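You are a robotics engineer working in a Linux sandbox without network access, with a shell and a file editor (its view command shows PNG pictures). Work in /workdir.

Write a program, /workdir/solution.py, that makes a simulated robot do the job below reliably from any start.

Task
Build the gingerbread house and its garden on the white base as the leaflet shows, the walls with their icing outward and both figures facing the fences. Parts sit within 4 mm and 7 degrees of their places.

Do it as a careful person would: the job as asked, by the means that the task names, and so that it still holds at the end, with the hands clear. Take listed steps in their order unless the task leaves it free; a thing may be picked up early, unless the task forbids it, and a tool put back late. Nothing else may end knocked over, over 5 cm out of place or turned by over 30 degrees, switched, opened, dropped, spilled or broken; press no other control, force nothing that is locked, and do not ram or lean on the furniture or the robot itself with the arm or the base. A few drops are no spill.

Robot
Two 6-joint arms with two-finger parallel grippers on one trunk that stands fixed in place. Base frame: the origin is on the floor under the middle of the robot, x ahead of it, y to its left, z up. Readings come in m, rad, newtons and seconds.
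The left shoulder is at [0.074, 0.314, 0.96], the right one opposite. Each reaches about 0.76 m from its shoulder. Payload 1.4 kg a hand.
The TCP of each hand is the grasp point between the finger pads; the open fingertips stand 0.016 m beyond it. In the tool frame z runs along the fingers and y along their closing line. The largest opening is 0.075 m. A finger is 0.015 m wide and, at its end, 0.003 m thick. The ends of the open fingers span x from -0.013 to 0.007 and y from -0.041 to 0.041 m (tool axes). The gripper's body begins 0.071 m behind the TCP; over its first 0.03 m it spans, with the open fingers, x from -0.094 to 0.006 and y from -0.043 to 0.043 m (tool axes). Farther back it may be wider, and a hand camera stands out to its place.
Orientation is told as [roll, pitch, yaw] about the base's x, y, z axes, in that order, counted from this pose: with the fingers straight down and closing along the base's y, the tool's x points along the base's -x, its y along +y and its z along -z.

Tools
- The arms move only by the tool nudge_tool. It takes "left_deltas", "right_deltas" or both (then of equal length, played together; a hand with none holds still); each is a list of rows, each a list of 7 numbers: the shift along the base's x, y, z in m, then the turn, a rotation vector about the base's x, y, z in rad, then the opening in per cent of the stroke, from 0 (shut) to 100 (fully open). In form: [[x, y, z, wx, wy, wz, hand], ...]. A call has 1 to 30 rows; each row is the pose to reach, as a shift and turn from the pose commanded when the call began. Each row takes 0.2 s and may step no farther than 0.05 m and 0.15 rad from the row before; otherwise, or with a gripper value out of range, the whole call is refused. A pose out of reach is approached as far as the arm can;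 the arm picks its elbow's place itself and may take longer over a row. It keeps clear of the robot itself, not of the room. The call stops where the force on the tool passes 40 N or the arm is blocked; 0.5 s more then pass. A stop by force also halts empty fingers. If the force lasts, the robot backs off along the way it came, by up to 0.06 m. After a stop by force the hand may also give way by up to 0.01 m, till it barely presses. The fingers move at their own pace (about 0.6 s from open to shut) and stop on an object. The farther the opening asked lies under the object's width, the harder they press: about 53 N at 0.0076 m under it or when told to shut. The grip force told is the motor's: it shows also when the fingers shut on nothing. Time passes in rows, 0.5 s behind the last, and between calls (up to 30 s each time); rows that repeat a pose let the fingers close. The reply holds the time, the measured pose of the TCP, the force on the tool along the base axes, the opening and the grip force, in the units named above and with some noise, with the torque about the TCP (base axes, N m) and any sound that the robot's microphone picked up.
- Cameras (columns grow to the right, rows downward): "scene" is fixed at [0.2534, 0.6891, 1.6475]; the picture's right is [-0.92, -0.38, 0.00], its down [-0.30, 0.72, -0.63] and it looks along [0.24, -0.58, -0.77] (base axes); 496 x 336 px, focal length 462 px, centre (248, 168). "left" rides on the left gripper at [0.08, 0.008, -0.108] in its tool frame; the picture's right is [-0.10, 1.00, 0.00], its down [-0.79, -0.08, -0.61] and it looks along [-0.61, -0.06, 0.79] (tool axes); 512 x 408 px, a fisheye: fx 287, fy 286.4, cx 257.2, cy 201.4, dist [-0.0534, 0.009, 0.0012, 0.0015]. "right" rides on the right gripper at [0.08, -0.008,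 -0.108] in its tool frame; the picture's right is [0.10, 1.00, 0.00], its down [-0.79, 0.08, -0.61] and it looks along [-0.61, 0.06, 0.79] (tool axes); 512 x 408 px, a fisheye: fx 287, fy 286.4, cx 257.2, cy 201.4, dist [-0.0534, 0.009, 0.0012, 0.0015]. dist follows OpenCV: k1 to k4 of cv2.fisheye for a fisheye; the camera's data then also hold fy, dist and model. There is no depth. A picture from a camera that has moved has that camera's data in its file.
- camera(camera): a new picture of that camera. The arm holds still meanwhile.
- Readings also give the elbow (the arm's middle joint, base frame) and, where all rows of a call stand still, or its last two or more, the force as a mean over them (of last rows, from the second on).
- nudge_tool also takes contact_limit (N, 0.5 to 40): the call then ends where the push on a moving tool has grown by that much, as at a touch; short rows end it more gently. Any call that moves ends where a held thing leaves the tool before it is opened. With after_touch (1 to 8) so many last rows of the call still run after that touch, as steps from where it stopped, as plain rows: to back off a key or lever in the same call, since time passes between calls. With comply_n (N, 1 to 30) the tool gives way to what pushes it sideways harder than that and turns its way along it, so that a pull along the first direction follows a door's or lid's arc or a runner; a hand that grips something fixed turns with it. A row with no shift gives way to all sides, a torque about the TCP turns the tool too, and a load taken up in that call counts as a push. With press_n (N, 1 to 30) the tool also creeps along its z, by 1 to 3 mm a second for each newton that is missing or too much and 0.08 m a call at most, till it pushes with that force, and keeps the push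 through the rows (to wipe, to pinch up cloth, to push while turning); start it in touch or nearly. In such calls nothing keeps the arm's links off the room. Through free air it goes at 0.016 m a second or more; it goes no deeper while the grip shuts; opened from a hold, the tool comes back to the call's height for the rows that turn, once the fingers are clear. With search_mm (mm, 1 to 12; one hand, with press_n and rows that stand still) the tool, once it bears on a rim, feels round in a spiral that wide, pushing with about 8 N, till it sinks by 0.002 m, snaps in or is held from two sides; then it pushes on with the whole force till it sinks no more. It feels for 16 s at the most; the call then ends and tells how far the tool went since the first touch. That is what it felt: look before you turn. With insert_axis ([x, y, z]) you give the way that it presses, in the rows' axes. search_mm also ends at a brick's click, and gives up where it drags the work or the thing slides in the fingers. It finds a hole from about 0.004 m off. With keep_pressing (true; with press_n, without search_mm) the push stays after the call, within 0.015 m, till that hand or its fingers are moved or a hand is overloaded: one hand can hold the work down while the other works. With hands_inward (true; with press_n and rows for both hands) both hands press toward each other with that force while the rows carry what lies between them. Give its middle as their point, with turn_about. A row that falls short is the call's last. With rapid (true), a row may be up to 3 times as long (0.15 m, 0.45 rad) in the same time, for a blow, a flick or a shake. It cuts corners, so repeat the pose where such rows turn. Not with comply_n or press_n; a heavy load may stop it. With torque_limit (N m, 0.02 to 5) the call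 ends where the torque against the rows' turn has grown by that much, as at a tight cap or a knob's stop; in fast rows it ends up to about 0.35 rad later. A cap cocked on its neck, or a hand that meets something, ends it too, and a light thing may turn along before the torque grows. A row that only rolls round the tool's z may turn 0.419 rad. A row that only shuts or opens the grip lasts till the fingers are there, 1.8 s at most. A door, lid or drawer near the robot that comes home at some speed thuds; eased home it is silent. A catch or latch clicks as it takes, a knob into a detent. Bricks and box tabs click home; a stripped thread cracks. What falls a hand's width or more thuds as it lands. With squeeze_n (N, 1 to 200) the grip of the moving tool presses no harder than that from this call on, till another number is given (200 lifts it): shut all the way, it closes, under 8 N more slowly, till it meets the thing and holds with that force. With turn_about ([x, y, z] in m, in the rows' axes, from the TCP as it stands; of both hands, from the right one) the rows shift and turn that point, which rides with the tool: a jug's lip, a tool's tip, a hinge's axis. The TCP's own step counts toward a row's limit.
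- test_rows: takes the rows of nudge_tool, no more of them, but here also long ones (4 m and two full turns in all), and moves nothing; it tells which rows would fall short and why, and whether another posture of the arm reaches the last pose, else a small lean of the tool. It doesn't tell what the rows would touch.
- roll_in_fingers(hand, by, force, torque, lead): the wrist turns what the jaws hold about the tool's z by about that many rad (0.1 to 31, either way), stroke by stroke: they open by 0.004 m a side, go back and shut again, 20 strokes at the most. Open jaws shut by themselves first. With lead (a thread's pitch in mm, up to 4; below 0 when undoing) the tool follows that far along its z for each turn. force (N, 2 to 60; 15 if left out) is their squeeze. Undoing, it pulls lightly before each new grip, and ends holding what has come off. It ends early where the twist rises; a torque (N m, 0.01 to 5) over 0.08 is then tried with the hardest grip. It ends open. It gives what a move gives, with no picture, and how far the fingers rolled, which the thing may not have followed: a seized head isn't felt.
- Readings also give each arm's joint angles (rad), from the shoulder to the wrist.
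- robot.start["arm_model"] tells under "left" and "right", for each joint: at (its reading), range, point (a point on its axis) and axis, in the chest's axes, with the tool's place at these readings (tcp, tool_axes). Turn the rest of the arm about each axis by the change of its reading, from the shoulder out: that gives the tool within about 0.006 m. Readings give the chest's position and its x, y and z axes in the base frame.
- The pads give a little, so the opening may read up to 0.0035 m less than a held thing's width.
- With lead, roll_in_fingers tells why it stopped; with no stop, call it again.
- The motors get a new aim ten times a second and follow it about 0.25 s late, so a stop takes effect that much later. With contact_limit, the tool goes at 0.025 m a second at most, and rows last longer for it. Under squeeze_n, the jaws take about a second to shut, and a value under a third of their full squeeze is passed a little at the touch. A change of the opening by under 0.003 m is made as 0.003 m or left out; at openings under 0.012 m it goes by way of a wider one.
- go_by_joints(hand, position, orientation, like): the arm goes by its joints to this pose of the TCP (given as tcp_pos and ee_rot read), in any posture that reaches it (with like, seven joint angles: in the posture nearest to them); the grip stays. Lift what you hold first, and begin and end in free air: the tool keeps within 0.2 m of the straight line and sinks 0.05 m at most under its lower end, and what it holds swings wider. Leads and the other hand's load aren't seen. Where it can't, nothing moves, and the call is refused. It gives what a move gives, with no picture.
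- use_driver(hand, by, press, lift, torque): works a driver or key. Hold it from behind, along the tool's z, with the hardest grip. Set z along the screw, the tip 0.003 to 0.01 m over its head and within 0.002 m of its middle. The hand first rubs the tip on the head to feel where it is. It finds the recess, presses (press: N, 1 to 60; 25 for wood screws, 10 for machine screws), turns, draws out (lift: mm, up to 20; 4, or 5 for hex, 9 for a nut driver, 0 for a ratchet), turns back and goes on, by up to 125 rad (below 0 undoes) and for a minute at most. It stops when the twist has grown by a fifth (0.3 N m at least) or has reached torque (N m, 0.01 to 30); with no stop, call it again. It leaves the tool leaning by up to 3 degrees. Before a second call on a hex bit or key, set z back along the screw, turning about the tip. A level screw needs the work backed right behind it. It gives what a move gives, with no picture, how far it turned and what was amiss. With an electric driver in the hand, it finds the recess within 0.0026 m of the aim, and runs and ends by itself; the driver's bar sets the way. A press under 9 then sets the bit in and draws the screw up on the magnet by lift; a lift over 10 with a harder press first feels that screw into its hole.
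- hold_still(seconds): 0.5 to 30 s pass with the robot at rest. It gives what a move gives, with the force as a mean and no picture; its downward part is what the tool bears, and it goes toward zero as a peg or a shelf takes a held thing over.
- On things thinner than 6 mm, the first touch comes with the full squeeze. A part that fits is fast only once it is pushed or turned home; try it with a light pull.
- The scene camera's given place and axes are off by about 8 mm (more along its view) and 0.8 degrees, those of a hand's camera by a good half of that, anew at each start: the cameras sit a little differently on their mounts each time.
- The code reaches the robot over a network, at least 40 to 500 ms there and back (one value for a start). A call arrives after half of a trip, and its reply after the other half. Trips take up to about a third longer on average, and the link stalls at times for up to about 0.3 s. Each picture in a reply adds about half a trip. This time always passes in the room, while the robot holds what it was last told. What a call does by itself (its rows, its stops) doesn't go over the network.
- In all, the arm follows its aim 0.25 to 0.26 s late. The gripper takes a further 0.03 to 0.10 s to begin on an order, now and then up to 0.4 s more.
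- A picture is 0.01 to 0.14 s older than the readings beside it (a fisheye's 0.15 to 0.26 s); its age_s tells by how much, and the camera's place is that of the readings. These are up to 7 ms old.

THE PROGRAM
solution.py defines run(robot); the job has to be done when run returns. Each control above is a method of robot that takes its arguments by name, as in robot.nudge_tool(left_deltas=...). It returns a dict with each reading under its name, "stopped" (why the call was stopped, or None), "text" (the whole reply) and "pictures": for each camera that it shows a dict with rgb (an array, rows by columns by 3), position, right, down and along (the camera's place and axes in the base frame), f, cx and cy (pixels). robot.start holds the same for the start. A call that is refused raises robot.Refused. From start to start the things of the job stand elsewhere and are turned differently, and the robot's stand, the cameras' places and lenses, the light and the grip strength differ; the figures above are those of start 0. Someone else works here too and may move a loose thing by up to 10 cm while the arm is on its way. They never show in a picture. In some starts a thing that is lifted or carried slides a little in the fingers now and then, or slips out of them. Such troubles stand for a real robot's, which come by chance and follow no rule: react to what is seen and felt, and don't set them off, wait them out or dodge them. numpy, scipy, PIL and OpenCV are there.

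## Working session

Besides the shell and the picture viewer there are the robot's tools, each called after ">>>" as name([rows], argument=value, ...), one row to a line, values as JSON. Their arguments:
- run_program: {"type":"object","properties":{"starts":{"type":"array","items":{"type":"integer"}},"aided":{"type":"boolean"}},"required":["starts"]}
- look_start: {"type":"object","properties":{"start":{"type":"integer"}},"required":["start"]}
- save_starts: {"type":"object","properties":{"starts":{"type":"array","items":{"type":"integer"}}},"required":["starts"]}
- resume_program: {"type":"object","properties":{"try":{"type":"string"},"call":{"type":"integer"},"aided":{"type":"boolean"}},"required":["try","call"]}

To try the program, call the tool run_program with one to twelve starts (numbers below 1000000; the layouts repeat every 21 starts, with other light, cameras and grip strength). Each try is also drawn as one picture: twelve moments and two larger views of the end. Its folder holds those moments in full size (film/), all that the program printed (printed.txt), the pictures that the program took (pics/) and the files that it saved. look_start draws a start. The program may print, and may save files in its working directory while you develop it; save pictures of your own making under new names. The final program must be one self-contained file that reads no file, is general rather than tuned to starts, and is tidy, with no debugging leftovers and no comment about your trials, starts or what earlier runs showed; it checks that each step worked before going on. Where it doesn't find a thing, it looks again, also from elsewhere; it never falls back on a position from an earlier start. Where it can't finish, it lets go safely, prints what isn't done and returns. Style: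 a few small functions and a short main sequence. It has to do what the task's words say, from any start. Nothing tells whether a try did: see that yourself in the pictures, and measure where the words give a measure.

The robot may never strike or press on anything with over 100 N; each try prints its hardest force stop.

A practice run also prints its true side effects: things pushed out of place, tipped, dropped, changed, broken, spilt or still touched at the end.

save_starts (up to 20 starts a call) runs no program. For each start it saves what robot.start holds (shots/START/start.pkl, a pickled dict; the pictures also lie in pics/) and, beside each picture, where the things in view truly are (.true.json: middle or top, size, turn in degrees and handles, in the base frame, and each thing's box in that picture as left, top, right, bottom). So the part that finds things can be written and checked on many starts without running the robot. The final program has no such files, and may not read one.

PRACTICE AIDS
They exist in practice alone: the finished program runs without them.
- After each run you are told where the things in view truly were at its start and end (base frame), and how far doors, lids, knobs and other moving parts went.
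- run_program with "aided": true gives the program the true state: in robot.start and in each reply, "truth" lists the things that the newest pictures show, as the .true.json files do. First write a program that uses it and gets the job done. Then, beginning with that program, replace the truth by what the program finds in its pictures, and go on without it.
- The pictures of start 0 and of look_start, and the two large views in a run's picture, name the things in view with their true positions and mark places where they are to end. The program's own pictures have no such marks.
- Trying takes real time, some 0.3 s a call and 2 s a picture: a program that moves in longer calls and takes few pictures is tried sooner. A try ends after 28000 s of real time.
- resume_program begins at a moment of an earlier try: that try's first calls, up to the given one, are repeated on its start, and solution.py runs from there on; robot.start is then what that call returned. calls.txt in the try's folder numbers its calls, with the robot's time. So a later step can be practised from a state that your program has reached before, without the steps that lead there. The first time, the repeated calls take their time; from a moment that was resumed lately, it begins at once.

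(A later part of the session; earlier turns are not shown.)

```bash
cd /workdir; python3 dev/sum.py 042 | cut -c1-260 | head -120
```

```text
== 042_start252 layout 0 legs 5 hovers 8  put real 1280 cpu 135 clock 720
    chimney [77] placed 0.82 off 0.77 [0.6 2.7 0.8] [-0.5 0.3 -0.1] | est-true [20. 15.1 0.8] yaw 2.9 tilt 1/0
    gable [159] pinch 31.0 > 7.5 mm 7.1 N 1.2 s 
    wall ValueError: cannot convert float NaN to integer
== 042_start254 layout 2 legs 20 hovers 50  end real 3677 cpu 404 clock 2103
    wall [266] MISHAP the wall does not go into its place
    wall [266] hovers 10
    wall [333] MISHAP the wall does not go into its place
    wall [333] hovers 8
    wall [356] placed 0.69 off 0.87 [-3.2 -1. -0.2] [-0.2 -0.2 -1.2] | est-true [18.6 9.5 -0.2] yaw 2.9 tilt 0/0
    wall [362] placed 0.80 off 0.86 [-3.1 -1. -0. ] [ 0.2 -0.4 -1.3] | est-true [18.6 9.7 -0. ] yaw 2.7 tilt 0/0
    wall [410] hovers 4
    chimney [527] placed 0.89 off 0.89 [ 1.2 0.7 -3.4] [-0.1 -0.7 0.5] | est-true [19.1 8.5 0.7] yaw -4.6 tilt 90/90
    chimney [570] hovers 4
    audit [794] SCORE gab 0.5/0 gab 1.1/0 wal 0.5/0 wal 1.1/0 roo 2.4/0 roo 1.1/0 chi 1.0/0 for 0.0/0 poi 0.2/0 fig 1.0/0 fig 0.0/0 sti 1.0/0 fen 1.0/0 fen 1.4/0 base moved 1.0
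== 042_start256 layout 4 legs 16 hovers 22  end real 2831 cpu 392 clock 1947
    roof [257] hovers 4
    chimney [319] placed 0.25 off 0.43 [ 1.5 0.3 -0.8] [-0.2 0.6 -0.7] | est-true [-14. -9.9 -0.8] yaw -2.6 tilt 1/0
    chimney [324] placed 0.66 off 0.88 [-3.5 0.4 0.7] [-0.3 0.2 -0.2] | est-true [ -8.8 -10.7 0.7] yaw -2.1 tilt 0/0
    audit [564] placed 0.83 off 1.02 [ 3.8 -0.7 -1.1] [-0.2 0.4 0.1] | est-true [-6.4 -9.8 -0.8] yaw -2.0 tilt 40/40
    audit [570] placed 0.81 off 0.81 [ 2.7 -1.1 -1.3] [-0.5 0.2 -0.3] | est-true [ -6.5 -10.3 -0.7] yaw -2.3 tilt 40/40
    roof [607] placed 0.11 off 1.32 [ 4.6 2.3 -0.3] [-0.4 0.2 -0.8] | est-true [-225.6 155.8 132.7] yaw -26.6 tilt 0/90
    roof [612] placed 0.13 off 3.61 [ -8.1 -11.3 0.6] [ 0.9 -1. -1.9] | est-true [-211.6 167.7 133.6] yaw -27.7 tilt 1/90
    roof [727] NOT DONE the chimney was not found
    roof [729] SCORE gab 0.7/0 gab 2.6/3 wal 1.2/0 wal 0.2/0 roo 0.7/0 roo 1.1/1 chi 3.0/0 for 0.3/0 poi 1.1/0 fig 1.0/0 fig 1.0/0 sti 1.0/0 fen 0.5/0 fen 1.4/0 base moved 43.0
== 042_start257 layout 5 legs 23 hovers 35  end real 2987 cpu 356 clock 1909
    gable [115] hovers 5
    gable [165] pinch 40.2 > 7.4 mm 8.7 N 1.1 s 
    wall [271] MISHAP the wall has shifted in the fingers
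    wall [306] MISHAP the wall has shifted in the fingers
    roof [450] hovers 4
    chimney [482] MISHAP the chimney is lost
    audit [761] SCORE gab 1.6/0 gab 0.6/0 wal 0.9/0 wal 0.2/0 roo 1.6/0 roo 1.7/0 chi 4.2/0 for 1.1/0 poi 0.4/0 fig 1.0/0 fig 1.0/0 sti 1.0/0 fen 1.2/0 fen 0.5/0 base moved 43.1
== 042_start261 layout 9 legs 5 hovers 13  end real 1586 cpu 148 clock 850
    wall [286] MISHAP the wall does not go into its place
    wall [286] hovers 4
    wall [286] NOT DONE no arm can bring the wall to its place
    wall [292] SCORE gab 3.6/3 gab 0.7/1 wal MISSING wal MISSING roo MISSING roo MISSING chi MISSING for MISSING poi MISSING fig MISSING fig MISSING sti MISSING fen MISSING fen MISSING base moved 43.0
== 042_start262 layout 10 legs 8 hovers 9  end real 1713 cpu 195 clock 949
    wall [215] MISHAP the wall does not go into its place
    wall [296] MISHAP the wall has shifted in the fingers
    wall [304] REFUSED it found no way there; nothing moved [ 30.8 92.3 100.1 132.3 198.9 193.3]
    wall [306] REFUSED it found no way there; nothing moved [ 30.8 92.4 100. 132.4 198.9 193.3]
    wall [308] REFUSED it found no way there; nothing moved [ 34. 90.9 96.1 135.5 207.4 198.1]
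    wall [310] REFUSED it found no way there; nothing moved [ 34.1 90.7 96.6 135.8 207.7 197.8]
    wall [312] REFUSED it found no way there; nothing moved [ 34.1 90.9 96. 136.2 207.7 198.1]
    wall [319] MISHAP the wall does not go into its place
    wall [319] NOT DONE no arm can bring the wall to its place
    wall [326] SCORE gab 0.5/0 gab 0.7/0 wal MISSING wal 0.5/0 roo MISSING roo MISSING chi MISSING for MISSING poi MISSING fig MISSING fig MISSING sti MISSING fen MISSING fen MISSING base moved 43.0
== 042_start264 layout 12 legs 19 hovers 27  end real 2709 cpu 376 clock 1702
    chimney [388] MISHAP the chimney has shifted in the fingers
    chimney [436] placed 0.65 off 1.01 [2.3 1.4 3. ] [ 0.3 0.4 -0.5] | est-true [2. 8. 3.] yaw 0.3 tilt 1/0
    audit [675] SCORE gab 0.7/0 gab 0.9/0 wal 0.3/0 wal 0.2/0 roo 1.4/0 roo 2.5/0 chi 3.1/0 for 1.2/0 poi 1.2/0 fig 1.0/0 fig 0.0/0 sti 1.5/0 fen 0.5/0 fen 0.5/0 base moved 41.0
== 042_start265 layout 13 legs 4 hovers 4  end real 942 cpu 94 clock 532
    wall [189] MISHAP the wall has shifted in the fingers
    wall [189] NOT DONE no arm can bring the wall to its place
    wall [195] SCORE gab 3.5/4 gab 0.6/0 wal 18.4/90 wal 0.3/0 roo MISSING roo MISSING chi MISSING for MISSING poi MISSING fig MISSING fig MISSING sti MISSING fen MISSING fen MISSING base moved 45.0
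== 042_start267 layout 15 legs 6 hovers 16  end real 1741 cpu 202 clock 994
    wall [270] hovers 6
    roof [342] hovers 4
    roof [342] NOT DONE the chimney is out of reach
    roof [345] SCORE gab 1.1/0 gab 1.1/0 wal 1.1/0 wal 0.5/0 roo 1.6/0 roo 2.0/0 chi MISSING for MISSING poi MISSING fig MISSING fig MISSING sti MISSING fen MISSING fen MISSING base moved 0.0
== 042_start268 layout 16 legs 17 hovers 26  end real 2741 cpu 346 clock 1717
    roof [295] rake 52 24.0 180 [-1. -0.1 0. ] [ 0.3 15.2 5. 2.2 15.5 15.1] [ 2. 1.1 60.8]
    audit [676] placed 0.31 off 0.39 [-0.3 -0.1 0.7] [ 0.5 -2.6 -0.2] | est-true [-6.1 -0.1 0.5] yaw 1.7 tilt 3/0
    audit [682] SCORE gab 1.1/0 gab 0.7/0 wal 0.9/0 wal 0.9/0 roo 2.2/0 roo 0.8/0 chi 2.4/0 for 1.5/0 poi 1.5/0 fig 0.5/0 fig 0.9/0 sti 0.1/0 fen 0.8/0 fen 0.3/0 base moved 43.1
== 042_start269 layout 17 legs 14 hovers 21  end real 2778 cpu 394 clock 1750
    wall [227] hovers 4
    chimney [349] placed 0.25 off 0.28 [-0.7 0.5 -1.8] [-0.1 -0.7 -0.3] | est-true [-13.6 -3.3 -1.8] yaw -1.1 tilt 1/0
    chimney [355] placed 0.72 off 0.99 [4.1 0.4 0.7] [-0.2 -0.7 0.1] | est-true [-8.9 -3. 0.6] yaw -1.1 tilt 1/0
    chimney [373] MISHAP the chimney has shifted in the fingers
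    chimney [424] placed 0.53 off 0.79 [2.7 0.6 1.2] [0. 0.4 0.1] | est-true [-10.4 -3.3 1.2] yaw -0.8 tilt 0/0
    chimney [429] placed 0.56 off 1.42 [5.7 1.2 0.6] [ 0.4 -0.5 0.4] | est-true [-8.1 -2.7 0.6] yaw -0.7 tilt 1/0
    pointed tree [506] MISHAP the pointed tree has shifted in the fingers
    pointed tree [508] REFUSED it found no way there; nothing moved [ 51.3 52.2 152.4 51.2 142.9 -40.5]
    pointed tree [510] REFUSED it found no way there; nothing moved [ 51.3 52.1 152.3 51.2 142.9 -40.4]
    pointed tree [511] REFUSED it found no way there; nothing moved [ 51.3 52.1 152.3 51.2 142.9 -40.4]
    pointed tree [516] MISHAP the pointed tree is lost
    pointed tree [641] NOT DONE the pointed tree was not found
    pointed tree [643] SCORE gab 0.5/1 gab 3.1/2 wal 3.3/3 wal 2.5/0 roo 1.0/1 roo 3.1/1 chi 3.1/2 for 1.1/0 poi MISSING fig MISSING fig MISSING sti MISSING fen MISSING fen MISSING base moved 43.0
== 042_start271 layout 19 legs 16 hovers 39  end real 2642 cpu 284 clock 1576
    gable [126] hovers 5
    roof [343] hovers 5
    forked tree [444] hovers 7
    fence [635] placed 0.35 off 0.36 [ 0.5 1. -1.3] [-0.1 1.9 0.2] | est-true [ -3.2 -15.5 -1.6] yaw 0.6 tilt 2/0
    audit [646] SCORE gab 0.5/0 gab 0.5/0 wal 1.1/0 wal 1.1/0 roo 1.2/0 roo 1.1/0 chi 2.0/0 for 0.0/0 poi 0.2/0 fig 0.0/0 fig 0.0/0 sti 0.0/0 fen 1.0/0 fen 0.2/0 base moved 0.0
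```

```bash
cd /workdir; cat dev/lg.py; cat src/p7_plan.py; python3 dev/lg.py 042_start265 140 195 | cut -c1-220
```

```text
# usage: lg.py run a b [pattern]; compact log lines of calls a..b
import sys,glob,re
d=glob.glob('/workdir/runs/'+sys.argv[1].replace('_','_start'))[0]
for l in open(d+'/out.txt'):
    m=re.match(r'\[(\d+)\]',l)
    if m and int(sys.argv[2])<=int(m[1])<=int(sys.argv[3]) and not re.search(r' look [\[(]| guess |left the tool',l) and (len(sys.argv)<5 or re.search(sys.argv[4],l)):
        print(re.sub(r' +',' ',l.rstrip()).replace('[ ','[').replace(' ]',']').replace('est-true','e-t')[:160])


# ---------------------------------------------------------------- choosing arm, grip and stops

LEANS = np.array([0] + [a * s for a in range(3, 34, 3) for s in (1, -1)]) * DEG
Grips = collections.namedtuple('Grips', 'tools widths costs')
Stance = collections.namedtuple('Stance', 'cost seat lean slant cage opening')
Leg = collections.namedtuple('Leg', 'cost part arm grip width source target')


def tool_on(point, yaw, tilt, pitch=0):
    """The tool's pose with the pads' middle at a point, closing at a yaw and a pitch from the x axis and tilted about that line."""
    return spot(*point, yaw) @ spin(Y, pitch * DEG) @ spin(X, tilt * DEG) @ FINGERS_DOWN @ spin(Z, np.pi / 2) @ pose(-Z * PAD)


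def grips(kind, points, widths, most=80, step=10):
    """Ways to hold a part, from points with their costs, yaws (or yaws and pitches) with the part's width there, and the greatest tilt."""
    found, outline = [], outline_points(SHAPES[kind])
    for (point, cost), (line, width), tilt in itertools.product(points, widths.items(), range(-most, most + 1, step)):
        yaw, *pitch = np.atleast_1d(line)
        tool = tool_on(point, yaw, tilt, *pitch)
        x, _, z = apply(inv(tool), outline).T
        if ((z > -55 * MM) | (x > 15 * MM) & (z > -85 * MM)).all():
            found.append((tool, width * MM, cost + 0.6 * (tilt / 60) ** 2 + 0.1 * tool[2, 0]))
    return Grips(*map(np.array, zip(*found)))


BY_FACES = {0: THICK, 180: THICK}
GRIPS = {
    'gable': grips('gable', [((0, 0, 80), 0), ((0, 0, 94), 0.3), ((0, 30, 70), 0.3), ((0, -30, 70), 0.3)], BY_FACES),
    'wall': grips('wall', [((0, y, 52), abs(y) / 60) for y in (0, 16, -16, 32, -32)], BY_FACES),
    'figure': grips('figure', [((0, 0, 45), 0)], BY_FACES, 80, 5),
    'fence': grips('fence', [((0, 0, 28), 0)], BY_FACES, 80, 5),
    'forked tree': grips('forked tree', [((0, 12, 54), 0), ((0, -12, 54), 0), ((0, 0, 36), 0.3)], BY_FACES),
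    'pointed tree': grips('pointed tree', [((0, y * s, z), cost) for y, z, cost in ((18, 53, 0), (21, 26, 0.5)) for s in (1, -1)], BY_FACES),
    'stick': grips('stick', [((0, 0, 52), 0)], dict.fromkeys(range(0, 360, 20), 12), 60),
    'roof': grips('roof', [((0, 0, 18.5), 0)], dict.fromkeys(range(0, 360, 15), 20), 48, 4),
    'chimney': grips('chimney', [((0, 0, 25), 0)], {0: 26, 90: 30, 180: 26, 270: 30}, 176, 4),
}
RIM_GRIPS = {
    'chimney': [grips('chimney', [((x, 0, z), 0) for x in (7, -7) for z in (11, 18)], {90: 30, 270: 30}, 178, 3),
                grips('chimney', [((x, y, 20), 0) for x in (5, -5) for y in (12, -12)], {(0, 90): 40, (0, -90): 40}, 178, 3)],
}


def sunk(seat, lean):
    """How high above its seat a leaning plate comes to rest in the slot."""
    reach = (seat.width - THICK * MM * np.cos(lean)) / np.tan(max(abs(lean), 1e-3)) - THICK * MM / 2 * np.sin(abs(lean)) + 1 * MM
    return max(0, seat.depth - reach) if lean else 0


def cages(arm, part, seat, tools, lean):
    """For each grip, the least leaning pose within reach whose open fingers stand on both sides of the upright plate, and that opening."""
    found, openings, points = np.zeros_like(tools), np.full(len(tools), np.inf), skin(part.faces)
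    for more in np.radians([20, 16, 12, 8, 4, 0]):
        pivots = pose(at(tools, Z * PAD))
        leaning = pivots @ spin(Y, lean + np.sign(lean) * more) @ inv(pivots) @ tools
        x, y, z = np.moveaxis(apply(inv(leaning), points), -1, 0)
        between = (z < 18 * MM) & (x < 10 * MM) & (x > 1.2 * z - 28 * MM)
        low, high = np.where(between, y, 1).min(1), np.where(between, y, -1).max(1)
        leaning = leaning @ pose(np.outer((low + high) / 2, Y))
        good = (arm.joints(seat.pose @ leaning)[1] > (1 * MM if more < 20 * DEG else -4 * MM)) & (high - low < STROKE - 20 * MM)
        found[good], openings[good] = leaning[good], (high - low)[good] + 18 * MM
    return found, openings


def slants(part, seat, taking):
    """The poses, on its seat, that a part may take in the fingers: leaning in its slot, or turned by the closing jaws; each with a toll."""
    if part.name in OUTLINES and 0 < seat.depth <= GROOVE * MM:
        return [(lean, seat.above(sunk(seat, lean)) @ spin(Y, lean), (lean / (9 * DEG)) ** 2 + 0.3 * (bool(lean) + taking * (sunk(seat, lean) / MM) ** 2))
                for lean in LEANS]
    middle = pose(part.points.mean(0))
    turns = (0, 10, -10, 20, -20, 30, -30) if part.name == 'chimney' and taking else (0,)
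    return [(0, middle @ spin(seat.up, turn * DEG) @ inv(middle), (turn / 12) ** 2) for turn in turns]


def stances(arm, room, part, seat, taking=False, holds=None):
    """For each of the grips (by default, for the present one) how the part is best held at this seat."""
    holds = holds or Grips(inv(arm.hold)[None], np.array([arm.opening]), np.zeros(1))
    best = [Stance(np.inf, seat, *[None] * 4)] * len(holds.tools)
    for lean, slant, toll in slants(part, seat, taking):
        turned, costs = pose(-seat.up * sunk(seat, lean)) @ slant, np.array([stance.cost for stance in best])
        q, leeway = arm.joints(seat.pose @ np.array([slant] + [place @ turned for place in seat.way])[:, None] @ holds.tools)
        k = np.nonzero((leeway.min(0) > -4 * MM) & (costs > toll + 0.2))[0]
        if not len(k):
            continue
        cage, opening = cages(arm, part, seat, holds.tools[k], lean) if lean else (slant @ holds.tools[k], holds.widths[k] + 20 * MM + 0.035 * gap(slant, pose())[1])
        k, cage, opening = (values[opening < STROKE] for values in (k, cage, opening))
        if not len(k):
            continue
        free, spare = arm.joints(seat.pose @ np.array([cage, cage @ BACK]))
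        clear = np.minimum(room.clearance(arm_points(arm, q[:, k], holds.widths[k])).min(0), room.clearance(arm_points(arm, free, opening)).min(0))
        spare = np.minimum(spare.min(0), leeway.min(0)[k])
        cost = toll + np.interp(clear / MM, (1.9, 2, 4, 6, 10), (1e3, 4, 1.5, 0.5, 0)) + np.interp(spare / MM, (-4, -3.9, 0, 4, 12), (1e3, 16, 1.6, 0.4, 0))
        for i in np.nonzero(cost < np.minimum(costs[k], 100))[0]:
            best[k[i]] = Stance(cost[i], seat, lean, slant, cage[i], opening[i])
    return best


def free_slots(scene, room, part):
    """Seats in the empty slots of the base and the racks that the part fits into."""
    foot, points = np.ptp(part.points[part.points[:, 2] < 1 * MM], axis=0) / MM, skin(part.faces)
    seats = [Seat(support, spot(x, y, z, yaw + 90 * (dx > dy)), depth, min(dx, dy))
             for support, slots, z, depth in ((scene.base, BASE_SLOTS, BASE_TOP - GROOVE, GROOVE), (scene.board, RACK_SLOTS, 0, RACK_TOP))
             for x, y, dx, dy in slots for yaw in (0, 180) if 0 < min(dx, dy) - foot[0] < 4 and max(dx, dy) > foot[1] + 1]
    return [seat for seat in seats if room.clearance(apply(seat.pose, points[points[:, 2] > seat.depth + 10 * MM])) > 5 * MM]


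def free_places(scene, room, part):
    """Seats on roomy level places of the board and the base: for each way to rest, one before the robot and one to each side."""
    seats, points = [], skin(part.faces)
    grid = np.array(list(itertools.product(range(-140, 101, 8), range(-296, 297, 8), [0]))) * MM
    rests = RESTS['chimney'][:3] if part.name == 'chimney' else [pose()]
    for (support, z), rest, yaw in itertools.product(((scene.board, 0), (scene.base, BASE_TOP)), rests, range(0, 360, 30)):
        places = lying(part, grid + Z * z * MM, rest, yaw)
        spread, top = apply(support.pose @ places, points), support.pose[2, 3] + z * MM
        borne = (abs(room.height(spread) - top) < 0.7 * MM).mean(-1) > (0.75 if part.name == 'roof' else 0.99)
        places = places[borne & (room.height(spread, 10 * MM).max(-1) < top + 1 * MM)]
        distances = np.linalg.norm((support.pose @ places)[:, None, :2, 3] - [(0.45, 0), (0.48, 0.3), (0.48, -0.3)], axis=-1)
        seats += [Seat(support, places[k]) for k, best in set(zip(distances.argmin(0), distances.min(0))) if best < 0.17] if len(places) else []
    return seats


def legs_by(scene, room, part, holds):
    """Gives a function that finds the cheapest leg between two seats with one of these grips, or from no seat with the present one."""
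    options = functools.cache(lambda arm, seat, taking: stances(arm, room, part, seat, taking, holds))

    def leg(source, target):
        if not source:
            arm = next(arm for arm in scene.arms if arm.part is part)
            stance = stances(arm, room, part, target)[0]
            return Leg(stance.cost + 3, part, arm, inv(arm.hold), arm.opening, None, stance)
        legs = []
        for arm in scene.arms:
            taken = options(arm, source, True)
            given = options(arm, target, False) if min(stance.cost for stance in taken) < np.inf else taken
            costs = holds.costs + [a.cost + b.cost + 3 for a, b in zip(taken, given)] + scene.luck.uniform(0, min(part.mishaps, 2), len(taken))
            k = costs.argmin()
            legs.append(Leg(costs[k], part, arm, holds.tools[k], holds.widths[k], taken[k], given[k]))
        return cheapest(legs)

    return leg


def plan(scene, part, goals):
    """The first leg of the cheapest way to bring a part to one of the goals, setting it down on the way to change the grip if that pays.

    Where there is no such way, any leg will do that takes the part by its rim to a free place.
    """
    room = scene.room(part)
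    leg = legs_by(scene, room, part, GRIPS[part.name])
    best = cheapest(leg(part.seat, goal) for goal in goals)
    best = best._replace(cost=best.cost + 4 * part.mishaps * (not part.seat))
    for stops, toll in ((free_slots, 0), (free_places, 8 * (part.name in OUTLINES))):
        for stop in stops(scene, room, part) if best.cost > 7 + toll else ():
            first = leg(part.seat, stop)
            if first.cost + toll + 3 < best.cost:
                best = cheapest([best, first._replace(cost=first.cost + toll + cheapest(leg(stop, goal) for goal in goals).cost)])
    if best.cost == np.inf and part.seat:
        stops = free_places(scene, room, part)
        for leg in (legs_by(scene, room, part, holds) for holds in RIM_GRIPS.get(part.name, ())):
            best = cheapest([best] + [leg(part.seat, stop) for stop in stops])
    return best


def cheapest(legs):
    return min(legs, key=lambda leg: leg.cost)Traceback (most recent call last):
  File "/workdir/dev/lg.py", line 3, in <module>
    d=glob.glob('/workdir/runs/'+sys.argv[1].replace('_','_start'))[0]
      ~~~~~~~~~~~~~~~~~~~~~~~~~~~~~~~~~~~~~~~~~~~~~~~~~~~~~~~~~~~~~^^^
IndexError: list index out of range
```

```bash
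cd /workdir; python3 dev/lg.py 042_265 100 195 | cut -c1-220; cat dev/raw.py; cat runs/042_start265/calls.txt | sed -n '165,195p' | cut -c1-200
```

```text
[100] placed 0.57 off 0.17 [-0.4 0.5 -1.8] [0.1 -0.4 0.1] | e-t [8.5 11.5 -1.8] yaw 2.9 tilt 0/0
[100] CHECKPOINT put real 427 cpu 43 clock 278
[100] gable [0. 0. 80.] l c10.2 tilt 9 camup lean -21/-3 open 38/26 to [-14. 0.]
[106] rest 0.67 [1. 0.2 -0.] [-0. -0.3 -0.1] | e-t [-4.8 12.8 -0.] yaw 2.6 tilt 0/0
[108] cage [1.7 -7. -5.6] [0.9 0. 0.2]
[109] cage [0.8 -1.3 -1.3] [0.1 0.3 0.]
[110] cage [-1. -1.4 -0.7] [0.4 -0.3 0.3]
[112] pinch 38.1 > 7.3 mm 6.6 N 1.1 s
[113] lifted 6.7 mm 3.2 N
[118] hold 0.77 0.79 3.6 N [0.5 -8.4 -6.4] [-5.4 -0.5 -0.2] | e-t [6.8 5.9 0.1] yaw 3.7 tilt 6/6
[118] stance 0.6 > 1.6 lean -6
[124] hold 0.68 3.9 N [0.9 -8.9 -6.6] [-5.8 -0.4 -0.6] | e-t [6.5 5.6 -0.4] yaw 2.4 tilt 5/5
[124] hover [-2.6 0.7 13.8] [-0.4 0.7 -0.3]
[124] stance 1.6 > 1.9 lean -6
[127] hold 0.66 3.2 N [1.1 -8.8 -6.9] [-5.7 -0.2 -0.8] | e-t [7.5 5.9 -0.7] yaw 2.5 tilt 6/6
[127] hover [-0.1 -0.7 18.6] [-0.2 0.3 -0.2]
[128] stir [2.6 -0.8 7.5] [-0.2 -0. -0.1]
[128] stir [2.6 -0.8 7.5] [-0.2 -0. -0.1]
[130] hold 0.63 3.0 N [1.2 -8.8 -7.1] [-5.7 -0.2 -1.] | e-t [6.9 6.4 -0.5] yaw 2.3 tilt 6/6
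[130] down [1.4 -0.5 6.9] [-0.3 0.1 -0.4]
[131] home [2.6 -0.7 1.9] [-0.2 -0. -0.3]
[138] placed 0.67 off 0.15 [-0.5 -0.6 -0.] [-0.3 0.5 -0.1] | e-t [5.2 5.7 -0.] yaw 2.6 tilt 1/0
[138] CHECKPOINT put real 572 cpu 58 clock 362
[138] wall [0. -16. 52.] l c5.2 tilt 39 camdn lean 0/0 open 27/27 to [35. -44.]
[145] rest 0.72 [-0.4 0.5 -0.3] [-0.1 0.5 -0.1] | e-t [-5.5 5.4 -0.3] yaw 2.6 tilt 0/0
[147] cage [-1.3 1.9 -1.3] [-0.3 -0.1 0.1]
[148] cage [0.8 0.1 1.2] [0. 0.2 0.]
[149] pinch 27.0 > 6.7 mm 4.6 N 1.1 s
[150] lifted 6.7 mm 3.8 N
[156] hold 0.78 0.79 3.9 N [0.9 0.2 1.2] [-0.3 -0.1 -0.6] | e-t [8.5 9. -0.] yaw 3.0 tilt 0/1
[156] stance 1.7 > 1.9 lean 0.0
[162] hold 0.78 3.8 N [0.9 0. 1.2] [-0.2 -0.2 -0.5] | e-t [9.2 9.2 -0.4] yaw 3.2 tilt 1/1
[162] hover [0.8 0.7 15.6] [0.7 -0.3 0.3]
[163] stir [1.7 0.6 -0.4] [0.8 -0.3 0.3]
[163] stir [1.7 0.6 -0.4] [0.8 -0.3 0.3]
[165] hold 0.89 3.8 N [0.9 -1.5 0.6] [-1.5 -0.2 -0.5] | e-t [9. 9. -0.3] yaw 3.2 tilt 1/0
[165] down [1.7 0.2 -0.3] [-0.6 -0.4 0.3]
[166] home [1.5 -1.2 0.5] [-0.7 -0.3 0.3]
[170] placed 0.79 off 0.23 [0.5 -0.9 -0.6] [-0.5 -0.1 -0.2] | e-t [9. 8.7 -0.6] yaw 2.7 tilt 0/0
[170] CHECKPOINT put real 802 cpu 71 clock 444
[170] wall [0. 0. 52.] l c4.8 tilt 29 camdn lean -3/-3 open 25/25 to [35. 44.]
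[176] rest 0.28 [-0.4 -0.6 -0.1] [0.1 -0.3 -0.1] | e-t [-6. 6.8 -0.2] yaw 2.6 tilt 0/0
[178] cage [1.6 0.2 0.] [0.1 0.1 0.1]
[182] pinch 26.0 > 6.7 mm 3.4 N 3.0 s
[183] lifted 6.7 mm 3.8 N
[189] hold 0.29 0.42 3.9 N [-0.2 42. 46.9] [90.8 0.2 -1.] | e-t [16.3 5.5 14.1] yaw 2.6 tilt 90/2
[189] stance 1.0 > inf lean None
[189] MISHAP the wall has shifted in the fingers
[189] CHECKPOINT put real 886 cpu 89 clock 493
[189] NOT DONE no arm can bring the wall to its place
[194] CHECKPOINT end real 942 cpu 94 clock 532
[195] SCORE gab 3.5/4 gab 0.6/0 wal 18.4/90 wal 0.3/0 roo MISSING roo MISSING chi MISSING for MISSING poi MISSING fig MISSING fig MISSING sti MISSING fen MISSIN
[195] END real 943 cpu 94
# usage: raw.py out run:n,n,n ... ; montage of the program's raw pictures
exec(open('/workdir/dev/off.py').read())
ims=[]
for a in sys.argv[1:]:
    run,ns=a.split(':');SH,files,LOG=logged(run)
    for n in map(int,ns.split(',')):
        n=max(k for k in files if k<=n);im=cv2.imread(files[n]);s=os.path.basename(files[n]).split('_')[1][:1]
        im=np.ascontiguousarray(np.rot90(im,2));cv2.putText(im,'%s %d %s'%(run[-3:],n,s),(5,20),0,.7,(0,255,255),2);ims.append(im)
mont(ims,'/workdir/tmp/raw.png',3)
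165 437.7 s camera
166 440.3 s nudge_tool
167 441.7 s nudge_tool
168 444.5 s nudge_tool
169 444.7 s camera
170 444.9 s camera
171 453.6 s nudge_tool
172 455.2 s nudge_tool
173 456.7 s nudge_tool
174 462.7 s nudge_tool
175 463.5 s go_by_joints
176 463.6 s camera
177 466.4 s nudge_tool
178 469.3 s nudge_tool
179 470.8 s nudge_tool
180 472.1 s nudge_tool
181 472.9 s go_by_joints
182 473.8 s nudge_tool
183 475.8 s nudge_tool
184 482.8 s nudge_tool
185 485.4 s nudge_tool
186 486.3 s go_by_joints
187 493.2 s nudge_tool
188 493.3 s camera
189 493.5 s camera
190 515.8 s nudge_tool
191 517.2 s nudge_tool
192 519.4 s nudge_tool
193 525.4 s nudge_tool
194 531.5 s nudge_tool
195 531.7 s camera
```

```bash
cd /workdir; python3 dev/raw.py 042_265:176,188,189; python3 dev/lg.py 042_261 150 292 | cut -c1-200
```

```text
[152] rest 0.48 [-0.3 0.3 -1.2] [0.2 0.3 -0.3] | e-t [0.7 2.5 -1.2] yaw 0.8 tilt 0/0
[154] cage [1. 0.6 1.9] [0.1 0.4 0.1]
[155] cage [2.1 1.2 0.8] [-0.1 0.1 0.4]
[156] cage [1.7 1.3 0.9] [-0.1 -0.3 0.1]
[157] pinch 27.0 > 6.7 mm 4.4 N 1.2 s
[158] lifted 6.7 mm 3.6 N
[163] hold 0.64 0.66 4.0 N [1.9 1.2 1.3] [-0.2 -0. 0.2] | e-t [1.3 3.8 -0.5] yaw 1.0 tilt 12/12
[163] stance 2.4 > 2.8 lean 12
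[169] hold 0.66 3.3 N [1.9 1.6 2.1] [-0.5 0.1 0.3] | e-t [0.8 3.6 0.4] yaw 1.2 tilt 13/12
[169] hover [-3. 1.6 26.6] [0. 0.7 0.1]
[169] stance 2.8 > 2.8 lean 12
[172] hold 0.61 3.6 N [1.6 1.7 1.2] [-0. 0.2 0.3] | e-t [1.3 3.7 -0.7] yaw 1.3 tilt 12/11
[172] hover [0.4 0.9 12.4] [0.4 -0.2 0.1]
[174] stir [-1.2 -0.5 12.7] [0.3 0.3 0.1]
[176] stir [-0.9 0.8 9.8] [0.5 0.2 0.1]
[178] hold 0.60 3.5 N [1.6 1.3 1.8] [-0. 0.3 0.2] | e-t [0.9 3.8 -0.6] yaw 1.2 tilt 13/12
[178] down [-2.1 -0.4 11.6] [0.4 0.5 0.1]
[178] stance 2.8 > 3.0 lean 12
[183] hold 0.66 4.4 N [1.9 0.8 2.5] [-0.6 0.1 0.5] | e-t [0.7 3.8 0.2] yaw 1.4 tilt 12/11
[183] hover [1. -1.3 19.2] [-0.6 -0.3 0.5]
[186] stir [-1.3 -1.8 11.8] [-0.5 0.2 0.4]
[188] stir [-1.8 -0.8 12.1] [-0.2 0.3 0.4]
[193] hold 0.55 4.1 N [1.7 4.3 2.3] [2.1 0.2 0.5] | e-t [0.6 4.1 -0.8] yaw 1.5 tilt 12/12
[193] down [-1.4 -0.3 6.4] [1.8 0.2 0.1]
[194] home [-1.4 0.9 13.4] [2. 0.4 0.]
[201] placed 0.50 off 0.58 [-1. 0. -0.9] [0.1 4.1 0.1] | e-t [0.9 4.1 -1.] yaw 1.2 tilt 4/4
[201] CHECKPOINT put real 991 cpu 87 clock 558
[201] gable [0. 0. 94.] l c10.8 tilt 59 camdn lean -21/-3 open 29/25 to [-14. 0.]
[208] rest 0.71 [1. -0.6 -0.2] [0. -0. -0.2] | e-t [-2.8 3.5 -0.2] yaw 0.4 tilt 0/0
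[210] cage [-2.6 5.5 -1.6] [-0.6 0.1 0.8]
[211] cage [0.5 0.4 0.2] [-0. -0.1 0.]
[213] pinch 30.2 > 7.2 mm 6.3 N 1.2 s
[214] lifted 6.7 mm 3.2 N
[219] hold 0.80 0.78 3.0 N [1.7 -15. -3.7] [-7.5 -0.7 -0.2] | e-t [-0.6 3. -0.3] yaw 0.7 tilt 8/7
[219] stance 0.4 > 1.0 lean -6
[225] hold 0.84 3.6 N [1.8 -16.3 -3.9] [-8.1 -0.7 -0.3] | e-t [-0.6 2.8 0.2] yaw -0.1 tilt 6/6
[225] hover [-0.1 0.3 23.5] [-0.3 -0.1 -0.1]
[226] stir [-0.3 -1.2 6.2] [-0.4 -0.4 -0.1]
[226] stir [-0.3 -1.2 6.2] [-0.4 -0.4 -0.1]
[228] hold 0.79 3.4 N [2.2 -16.4 -3.8] [-8.2 -1. -0.3] | e-t [0.1 2.7 -0.2] yaw 0.8 tilt 7/6
[228] down [1.1 0.2 5.2] [-0.4 -0.7 -0.1]
[229] home [1.2 -0.7 2.8] [-0.5 -0.9 -0.]
[236] placed 0.79 off 0.19 [0.6 -0.5 -0.4] [-0.3 0.1 -0.2] | e-t [0.1 2.9 -0.4] yaw -0.2 tilt 0/0
[236] CHECKPOINT put real 1140 cpu 99 clock 644
[236] wall [0. 0. 52.] l c10.1 tilt 9 camdn lean 0/0 open 27/27 to [-90. 245.]
[242] rest 0.66 [-0.4 -0.7 0.3] [-0. -0.2 -0.3] | e-t [-4.2 1.6 0.3] yaw 0.3 tilt 0/0
[244] cage [-1.6 2. -3.5] [-0.6 -0.3 0.4]
[245] cage [-0.1 1.3 -1.4] [-0.2 -0.4 -0.]
[246] pinch 27.0 > 6.7 mm 4.1 N 1.2 s
[247] lifted 6.7 mm 3.9 N
[254] hold 0.56 0.57 4.2 N [0.9 -0. -2.6] [1.1 -0.1 -0.4] | e-t [-4.2 2.5 -1.6] yaw 1.2 tilt 0/0
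[254] stance 0.0 > 0.0 lean 0.0
[260] hold 0.44 0.55 4.0 N [2.3 2.7 -1.7] [2.3 -1.1 -0.7] | e-t [-5.2 0.6 -1.5] yaw 0.2 tilt 1/1
[260] hover [2.9 3.2 14.5] [0.9 -1.2 -0.4]
[260] stance 0.0 > 0.0 lean 0.0
[265] hold 0.59 4.0 N [1.5 2.6 -1.9] [2.4 -0.6 -0.4] | e-t [-4.9 1. -1.] yaw 0.8 tilt 1/2
[265] hover [-1.4 0.3 15.] [0. 0.7 0.1]
[265] stance 0.0 > 0.0 lean 0.0
[268] hold 0.52 3.7 N [1.5 2.8 -2.] [2.5 -0.3 -0.4] | e-t [-4.9 0.8 -0.9] yaw 0.8 tilt 1/2
[268] hover [-0.4 1.5 14.1] [0. 0.6 0.2]
[269] stir [-2.6 1.8 8.4] [0.2 1.1 -0.]
[271] stir [-4.9 1.1 8.1] [0.3 1.4 0.3]
[275] hold 0.38 0.47 4.3 N [1.7 2.5 -0.9] [3.4 -0.3 -0.6] | e-t [-4.6 2.4 -2.7] yaw 0.5 tilt 1/0
[275] down [1.5 1.4 5.3] [1. 0.3 -0.2]
[275] stance 0.0 > 0.0 lean 0.0
[278] hold 0.55 3.4 N [1.3 3.7 0.2] [3.7 -0. -0.6] | e-t [-5.2 1.5 -2.1] yaw 0.6 tilt 1/1
[278] hover [-1. 2.1 14.9] [0.4 0.5 -0.1]
[279] stir [-3.6 1.9 8.6] [0.6 1. -0.]
[281] stir [-4.1 2.4 8.4] [0.6 1.3 -0.1]
[285] hold 0.30 0.48 4.4 N [3.1 47.7 68.5] [104.5 -0.2 -0.2] | e-t [-6.3 -15.6 23.9] yaw 0.7 tilt 101/0
[285] down [2.6 50.2 68.1] [101.2 0.3 -0.2]
[285] stance 0.0 > inf lean None
[286] MISHAP the wall does not go into its place
[286] CHECKPOINT put real 1559 cpu 144 clock 826
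[286] NOT DONE no arm can bring the wall to its place
[291] CHECKPOINT end real 1586 cpu 148 clock 850
[292] SCORE gab 3.6/3 gab 0.7/1 wal MISSING wal MISSING roo MISSING roo MISSING chi MISSING for MISSING poi MISSING fig MISSING fig MISSING sti MISSING fen MISS
[292] END real 1587 cpu 148
```

View /workdir/tmp/raw.png

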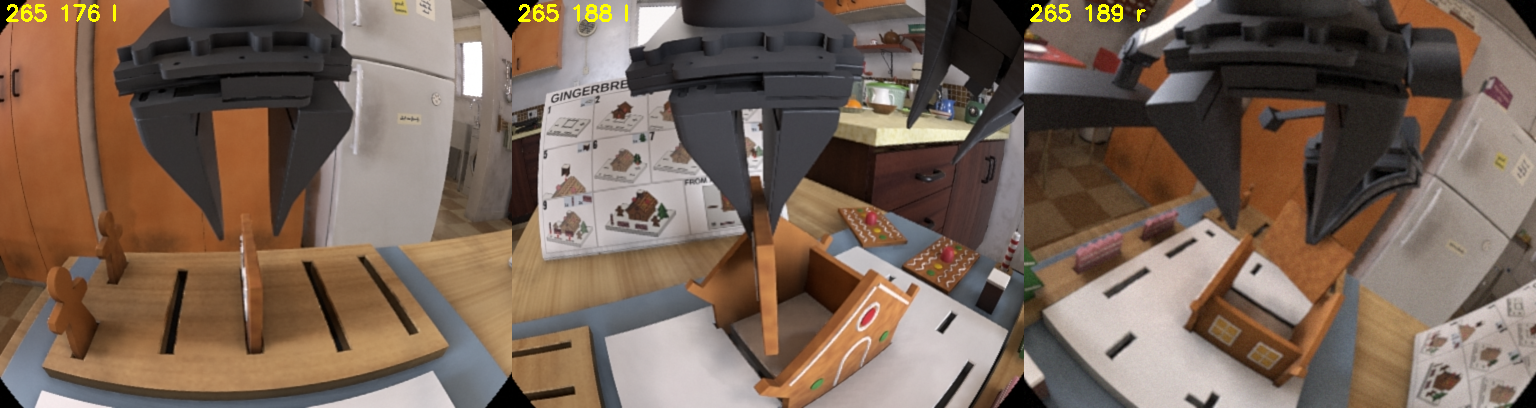

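```bash
cd /workdir; python3 dev/lg.py 042_262 175 326 | cut -c1-170
```

```text
[178] hold 0.69 3.6 N [-1.7 0. 2.] [-0.8 0.8 0.1] | e-t [2.8 -5.4 -0.3] yaw 0.1 tilt 0/0
[178] hover [-0.8 -1.3 20.7] [-0.4 0.2 -0.]
[179] stir [-0.9 -2.7 5.3] [-0.4 0. -0.2]
[179] stir [-0.9 -2.7 5.3] [-0.4 0. -0.2]
[181] hold 0.67 3.6 N [-1.3 0.8 2.3] [-0.6 0.5 -0.1] | e-t [2.7 -5.6 -0.3] yaw -0.1 tilt 0/1
[181] down [-0.5 -1.3 5.7] [-0.2 -0.2 -0.2]
[182] home [-0.3 -1.9 0.8] [-0.1 -0.3 -0.3]
[186] placed 0.77 off 0.28 [-0.1 -1.3 -0.1] [-0.8 0. -0.4] | e-t [2.7 -6. -0.1] yaw -0.2 tilt 1/0
[186] CHECKPOINT put real 932 cpu 95 clock 521
[186] wall [0. -16. 52.] l c7.5 tilt 39 camdn lean 0/6 open 27/26 to [35. -44.]
[193] rest 0.57 [-0.6 0.1 -0.2] [-0. -0.6 0.] | e-t [0.7 -5.3 -0.2] yaw 0.1 tilt 1/0
[195] cage [-1. 2.1 -0.8] [-0.2 -0.3 0.3]
[196] cage [-1.8 1.5 1.3] [-0.2 0.1 0.5]
[197] cage [0.7 -1.4 0.1] [0.3 -0.2 0.]
[200] pinch 26.9 > 6.7 mm 4.1 N 3.5 s
[201] lifted 6.7 mm 3.9 N
[207] hold 0.83 0.84 3.8 N [-1.4 0.2 1.2] [0.1 0.3 -0.2] | e-t [2.1 -5.7 -0.3] yaw 0.1 tilt 6/6
[207] stance 4.0 > 5.1 lean 6
[213] hold 0.72 3.1 N [-1.2 0.4 1.6] [0.2 0.3 -0.1] | e-t [2.7 -6.1 0.6] yaw -0.3 tilt 6/6
[213] hover [1.4 1.7 17.7] [0.2 -0.3 0.3]
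[213] stance 5.1 > 14.3 lean 3
[215] MISHAP the wall does not go into its place
[215] CHECKPOINT put real 1106 cpu 117 clock 621
[215] wall [1. -16. 50.] l c11.9 tilt 40 camdn lean 0/0 open 26/26 to [-35. 245.]
[221] hold 0.74 4.0 N [-1.5 -3.3 1.5] [-2.6 0.5 -0.1] | e-t [0.6 -5.3 1.] yaw 0.3 tilt 3/2
[221] stance 0.0 > 0.0 lean 0.0
[227] hold 0.74 4.3 N [-1.5 -3.2 1.5] [-2.7 0.7 -0.1] | e-t [0.6 -5.2 0.5] yaw -0.0 tilt 0/1
[227] hover [-1.3 -0.9 15.5] [-0.3 0.4 -0.2]
[227] stance 0.0 > 0.0 lean 0.0
[231] hold 0.72 3.8 N [-1.6 -3.3 1.6] [-2.6 0.8 -0.1] | e-t [0.4 -4.3 0.9] yaw 0.1 tilt 0/1
[231] hover [-1.5 0.1 14.9] [-0.1 0.4 -0.]
[231] stance 0.0 > 0.0 lean 0.0
[234] hold 0.68 3.6 N [-1.8 -3.8 1.8] [-3.2 0.9 -0.] | e-t [-0.1 -5. 1.9] yaw 0.1 tilt 1/1
[234] hover [-0.9 0.1 15.9] [-0.6 0.3 -0.]
[235] stir [-1. 1.4 2.1] [-0.6 0.4 0.1]
[235] stir [-1. 1.4 2.1] [-0.6 0.4 0.1]
[237] hold 0.69 4.0 N [-1.8 -3.4 1.7] [-3.1 1. -0.1] | e-t [0.7 -5.1 1.1] yaw 0.0 tilt 1/1
[237] down [-1.3 0. 2.1] [-0.7 0.6 -0.1]
[238] home [0.1 0.3 1.3] [-0.6 0.3 -0.1]
[242] placed 0.58 off 0.15 [-0.4 -0. 0.4] [-0.2 -0.1 -0.] | e-t [0.2 -4.4 0.4] yaw 0.1 tilt 0/0
[242] CHECKPOINT put real 1219 cpu 128 clock 682
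[242] wall [0. -16. 52.] l c8.2 tilt 39 camdn lean 0/6 open 27/26 to [35. -44.]
[248] rest 0.57 [-0.7 -0.2 0.2] [-0.3 0. -0.2] | e-t [-0.1 -4.5 0.2] yaw -0.1 tilt 0/0
[250] cage [-1.1 0.9 -0.8] [-0.3 0.1 0.3]
[251] pinch 26.9 > 6.7 mm 3.9 N 1.2 s
[254] lifted 6.7 mm 4.1 N
[260] hold 0.79 0.81 4.4 N [-1.7 0.6 -1.4] [0.1 0.4 -0.2] | e-t [2.6 -6. 0.] yaw -0.4 tilt 6/6
[260] stance 4.2 > 3.2 lean 6
[266] hold 0.64 0.65 4.2 N [-1.7 0.4 -1.] [0.1 0.3 0.] | e-t [3.4 -6.5 -0.] yaw -0.3 tilt 6/6
[266] hover [-1.1 1.1 21.1] [-0.2 0.2 0.2]
[267] stir [-1.4 0.5 2.2] [-0.2 0.2 0.1]
[267] stir [-1.4 0.5 2.2] [-0.2 0.2 0.1]
[269] hold 0.89 3.8 N [-1.5 -0.4 -1.6] [-0.8 0.2 0.1] | e-t [2.4 -6.7 -0.3] yaw 0.7 tilt 6/6
[269] down [-0.9 0.4 1.8] [-1. 0.2 0.3]
[270] home [-0.9 -0.4 0.9] [-1.1 0.1 0.3]
[277] placed 0.84 off 0.19 [0.7 0.4 -0.3] [-0.3 -0.5 -0.1] | e-t [2.8 -5.6 -0.3] yaw 0.4 tilt 1/0
[277] CHECKPOINT put real 1397 cpu 146 clock 771
[277] wall [0. 0. 52.] l c5.5 tilt 29 camdn lean 6/-3 open 26/25 to [35. 44.]
[283] rest 0.44 [-0.3 -0.3 -0.1] [0.1 -0.4 0.1] | e-t [1.1 -6. -0.1] yaw 0.3 tilt 0/0
[285] cage [0.8 -0.3 -0.2] [0.2 -0.1 0.]
[287] pinch 26.9 > 6.7 mm 4.0 N 1.2 s
[290] lifted 6.7 mm 3.7 N
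[296] hold 0.27 0.38 4.5 N [1.2 49. 52.7] [88.1 -0.4 0.2] | e-t [16.7 -12. 26.2] yaw -0.5 tilt 88/3
[296] stance 0.9 > inf lean None
[296] MISHAP the wall has shifted in the fingers
[296] CHECKPOINT put real 1512 cpu 164 clock 824
[296] wall [-1. -2. 49.] l c9.1 tilt 58 camup lean 0/0 open 26/26 to [-35. 245.]
[302] hold 0.22 0.76 3.5 N [2.4 2.7 -4.6] [-0.1 -0.4 -0.8] | e-t [2.5 -5.1 0.5] yaw -8.0 tilt 88/87
[302] stance 0.5 > 1.9 lean -3
[304] REFUSED it found no way there; nothing moved [30.8 92.3 100.1 132.3 198.9 193.3]
[306] REFUSED it found no way there; nothing moved [30.8 92.4 100. 132.4 198.9 193.3]
[308] REFUSED it found no way there; nothing moved [34. 90.9 96.1 135.5 207.4 198.1]
[310] REFUSED it found no way there; nothing moved [34.1 90.7 96.6 135.8 207.7 197.8]
[312] REFUSED it found no way there; nothing moved [34.1 90.9 96. 136.2 207.7 198.1]
[314] hold 0.18 0.66 4.3 N [1.6 -46.3 27.5] [-61.6 0.1 -0.3] | e-t [1.9 -5.8 0.] yaw 7.0 tilt 62/62
[314] hover [2.6 -49.6 83.2] [-62. -1.3 -2.9]
[314] stance 1.9 > inf lean None
[319] MISHAP the wall does not go into its place
[319] CHECKPOINT put real 1685 cpu 191 clock 924
[319] NOT DONE no arm can bring the wall to its place
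[325] CHECKPOINT end real 1713 cpu 195 clock 949
[326] SCORE gab 0.5/0 gab 0.7/0 wal MISSING wal 0.5/0 roo MISSING roo MISSING chi MISSING for MISSING poi MISSING fig MISSING fig MISSING sti MISSING fen MISSIN
[326] END real 1714 cpu 196
```

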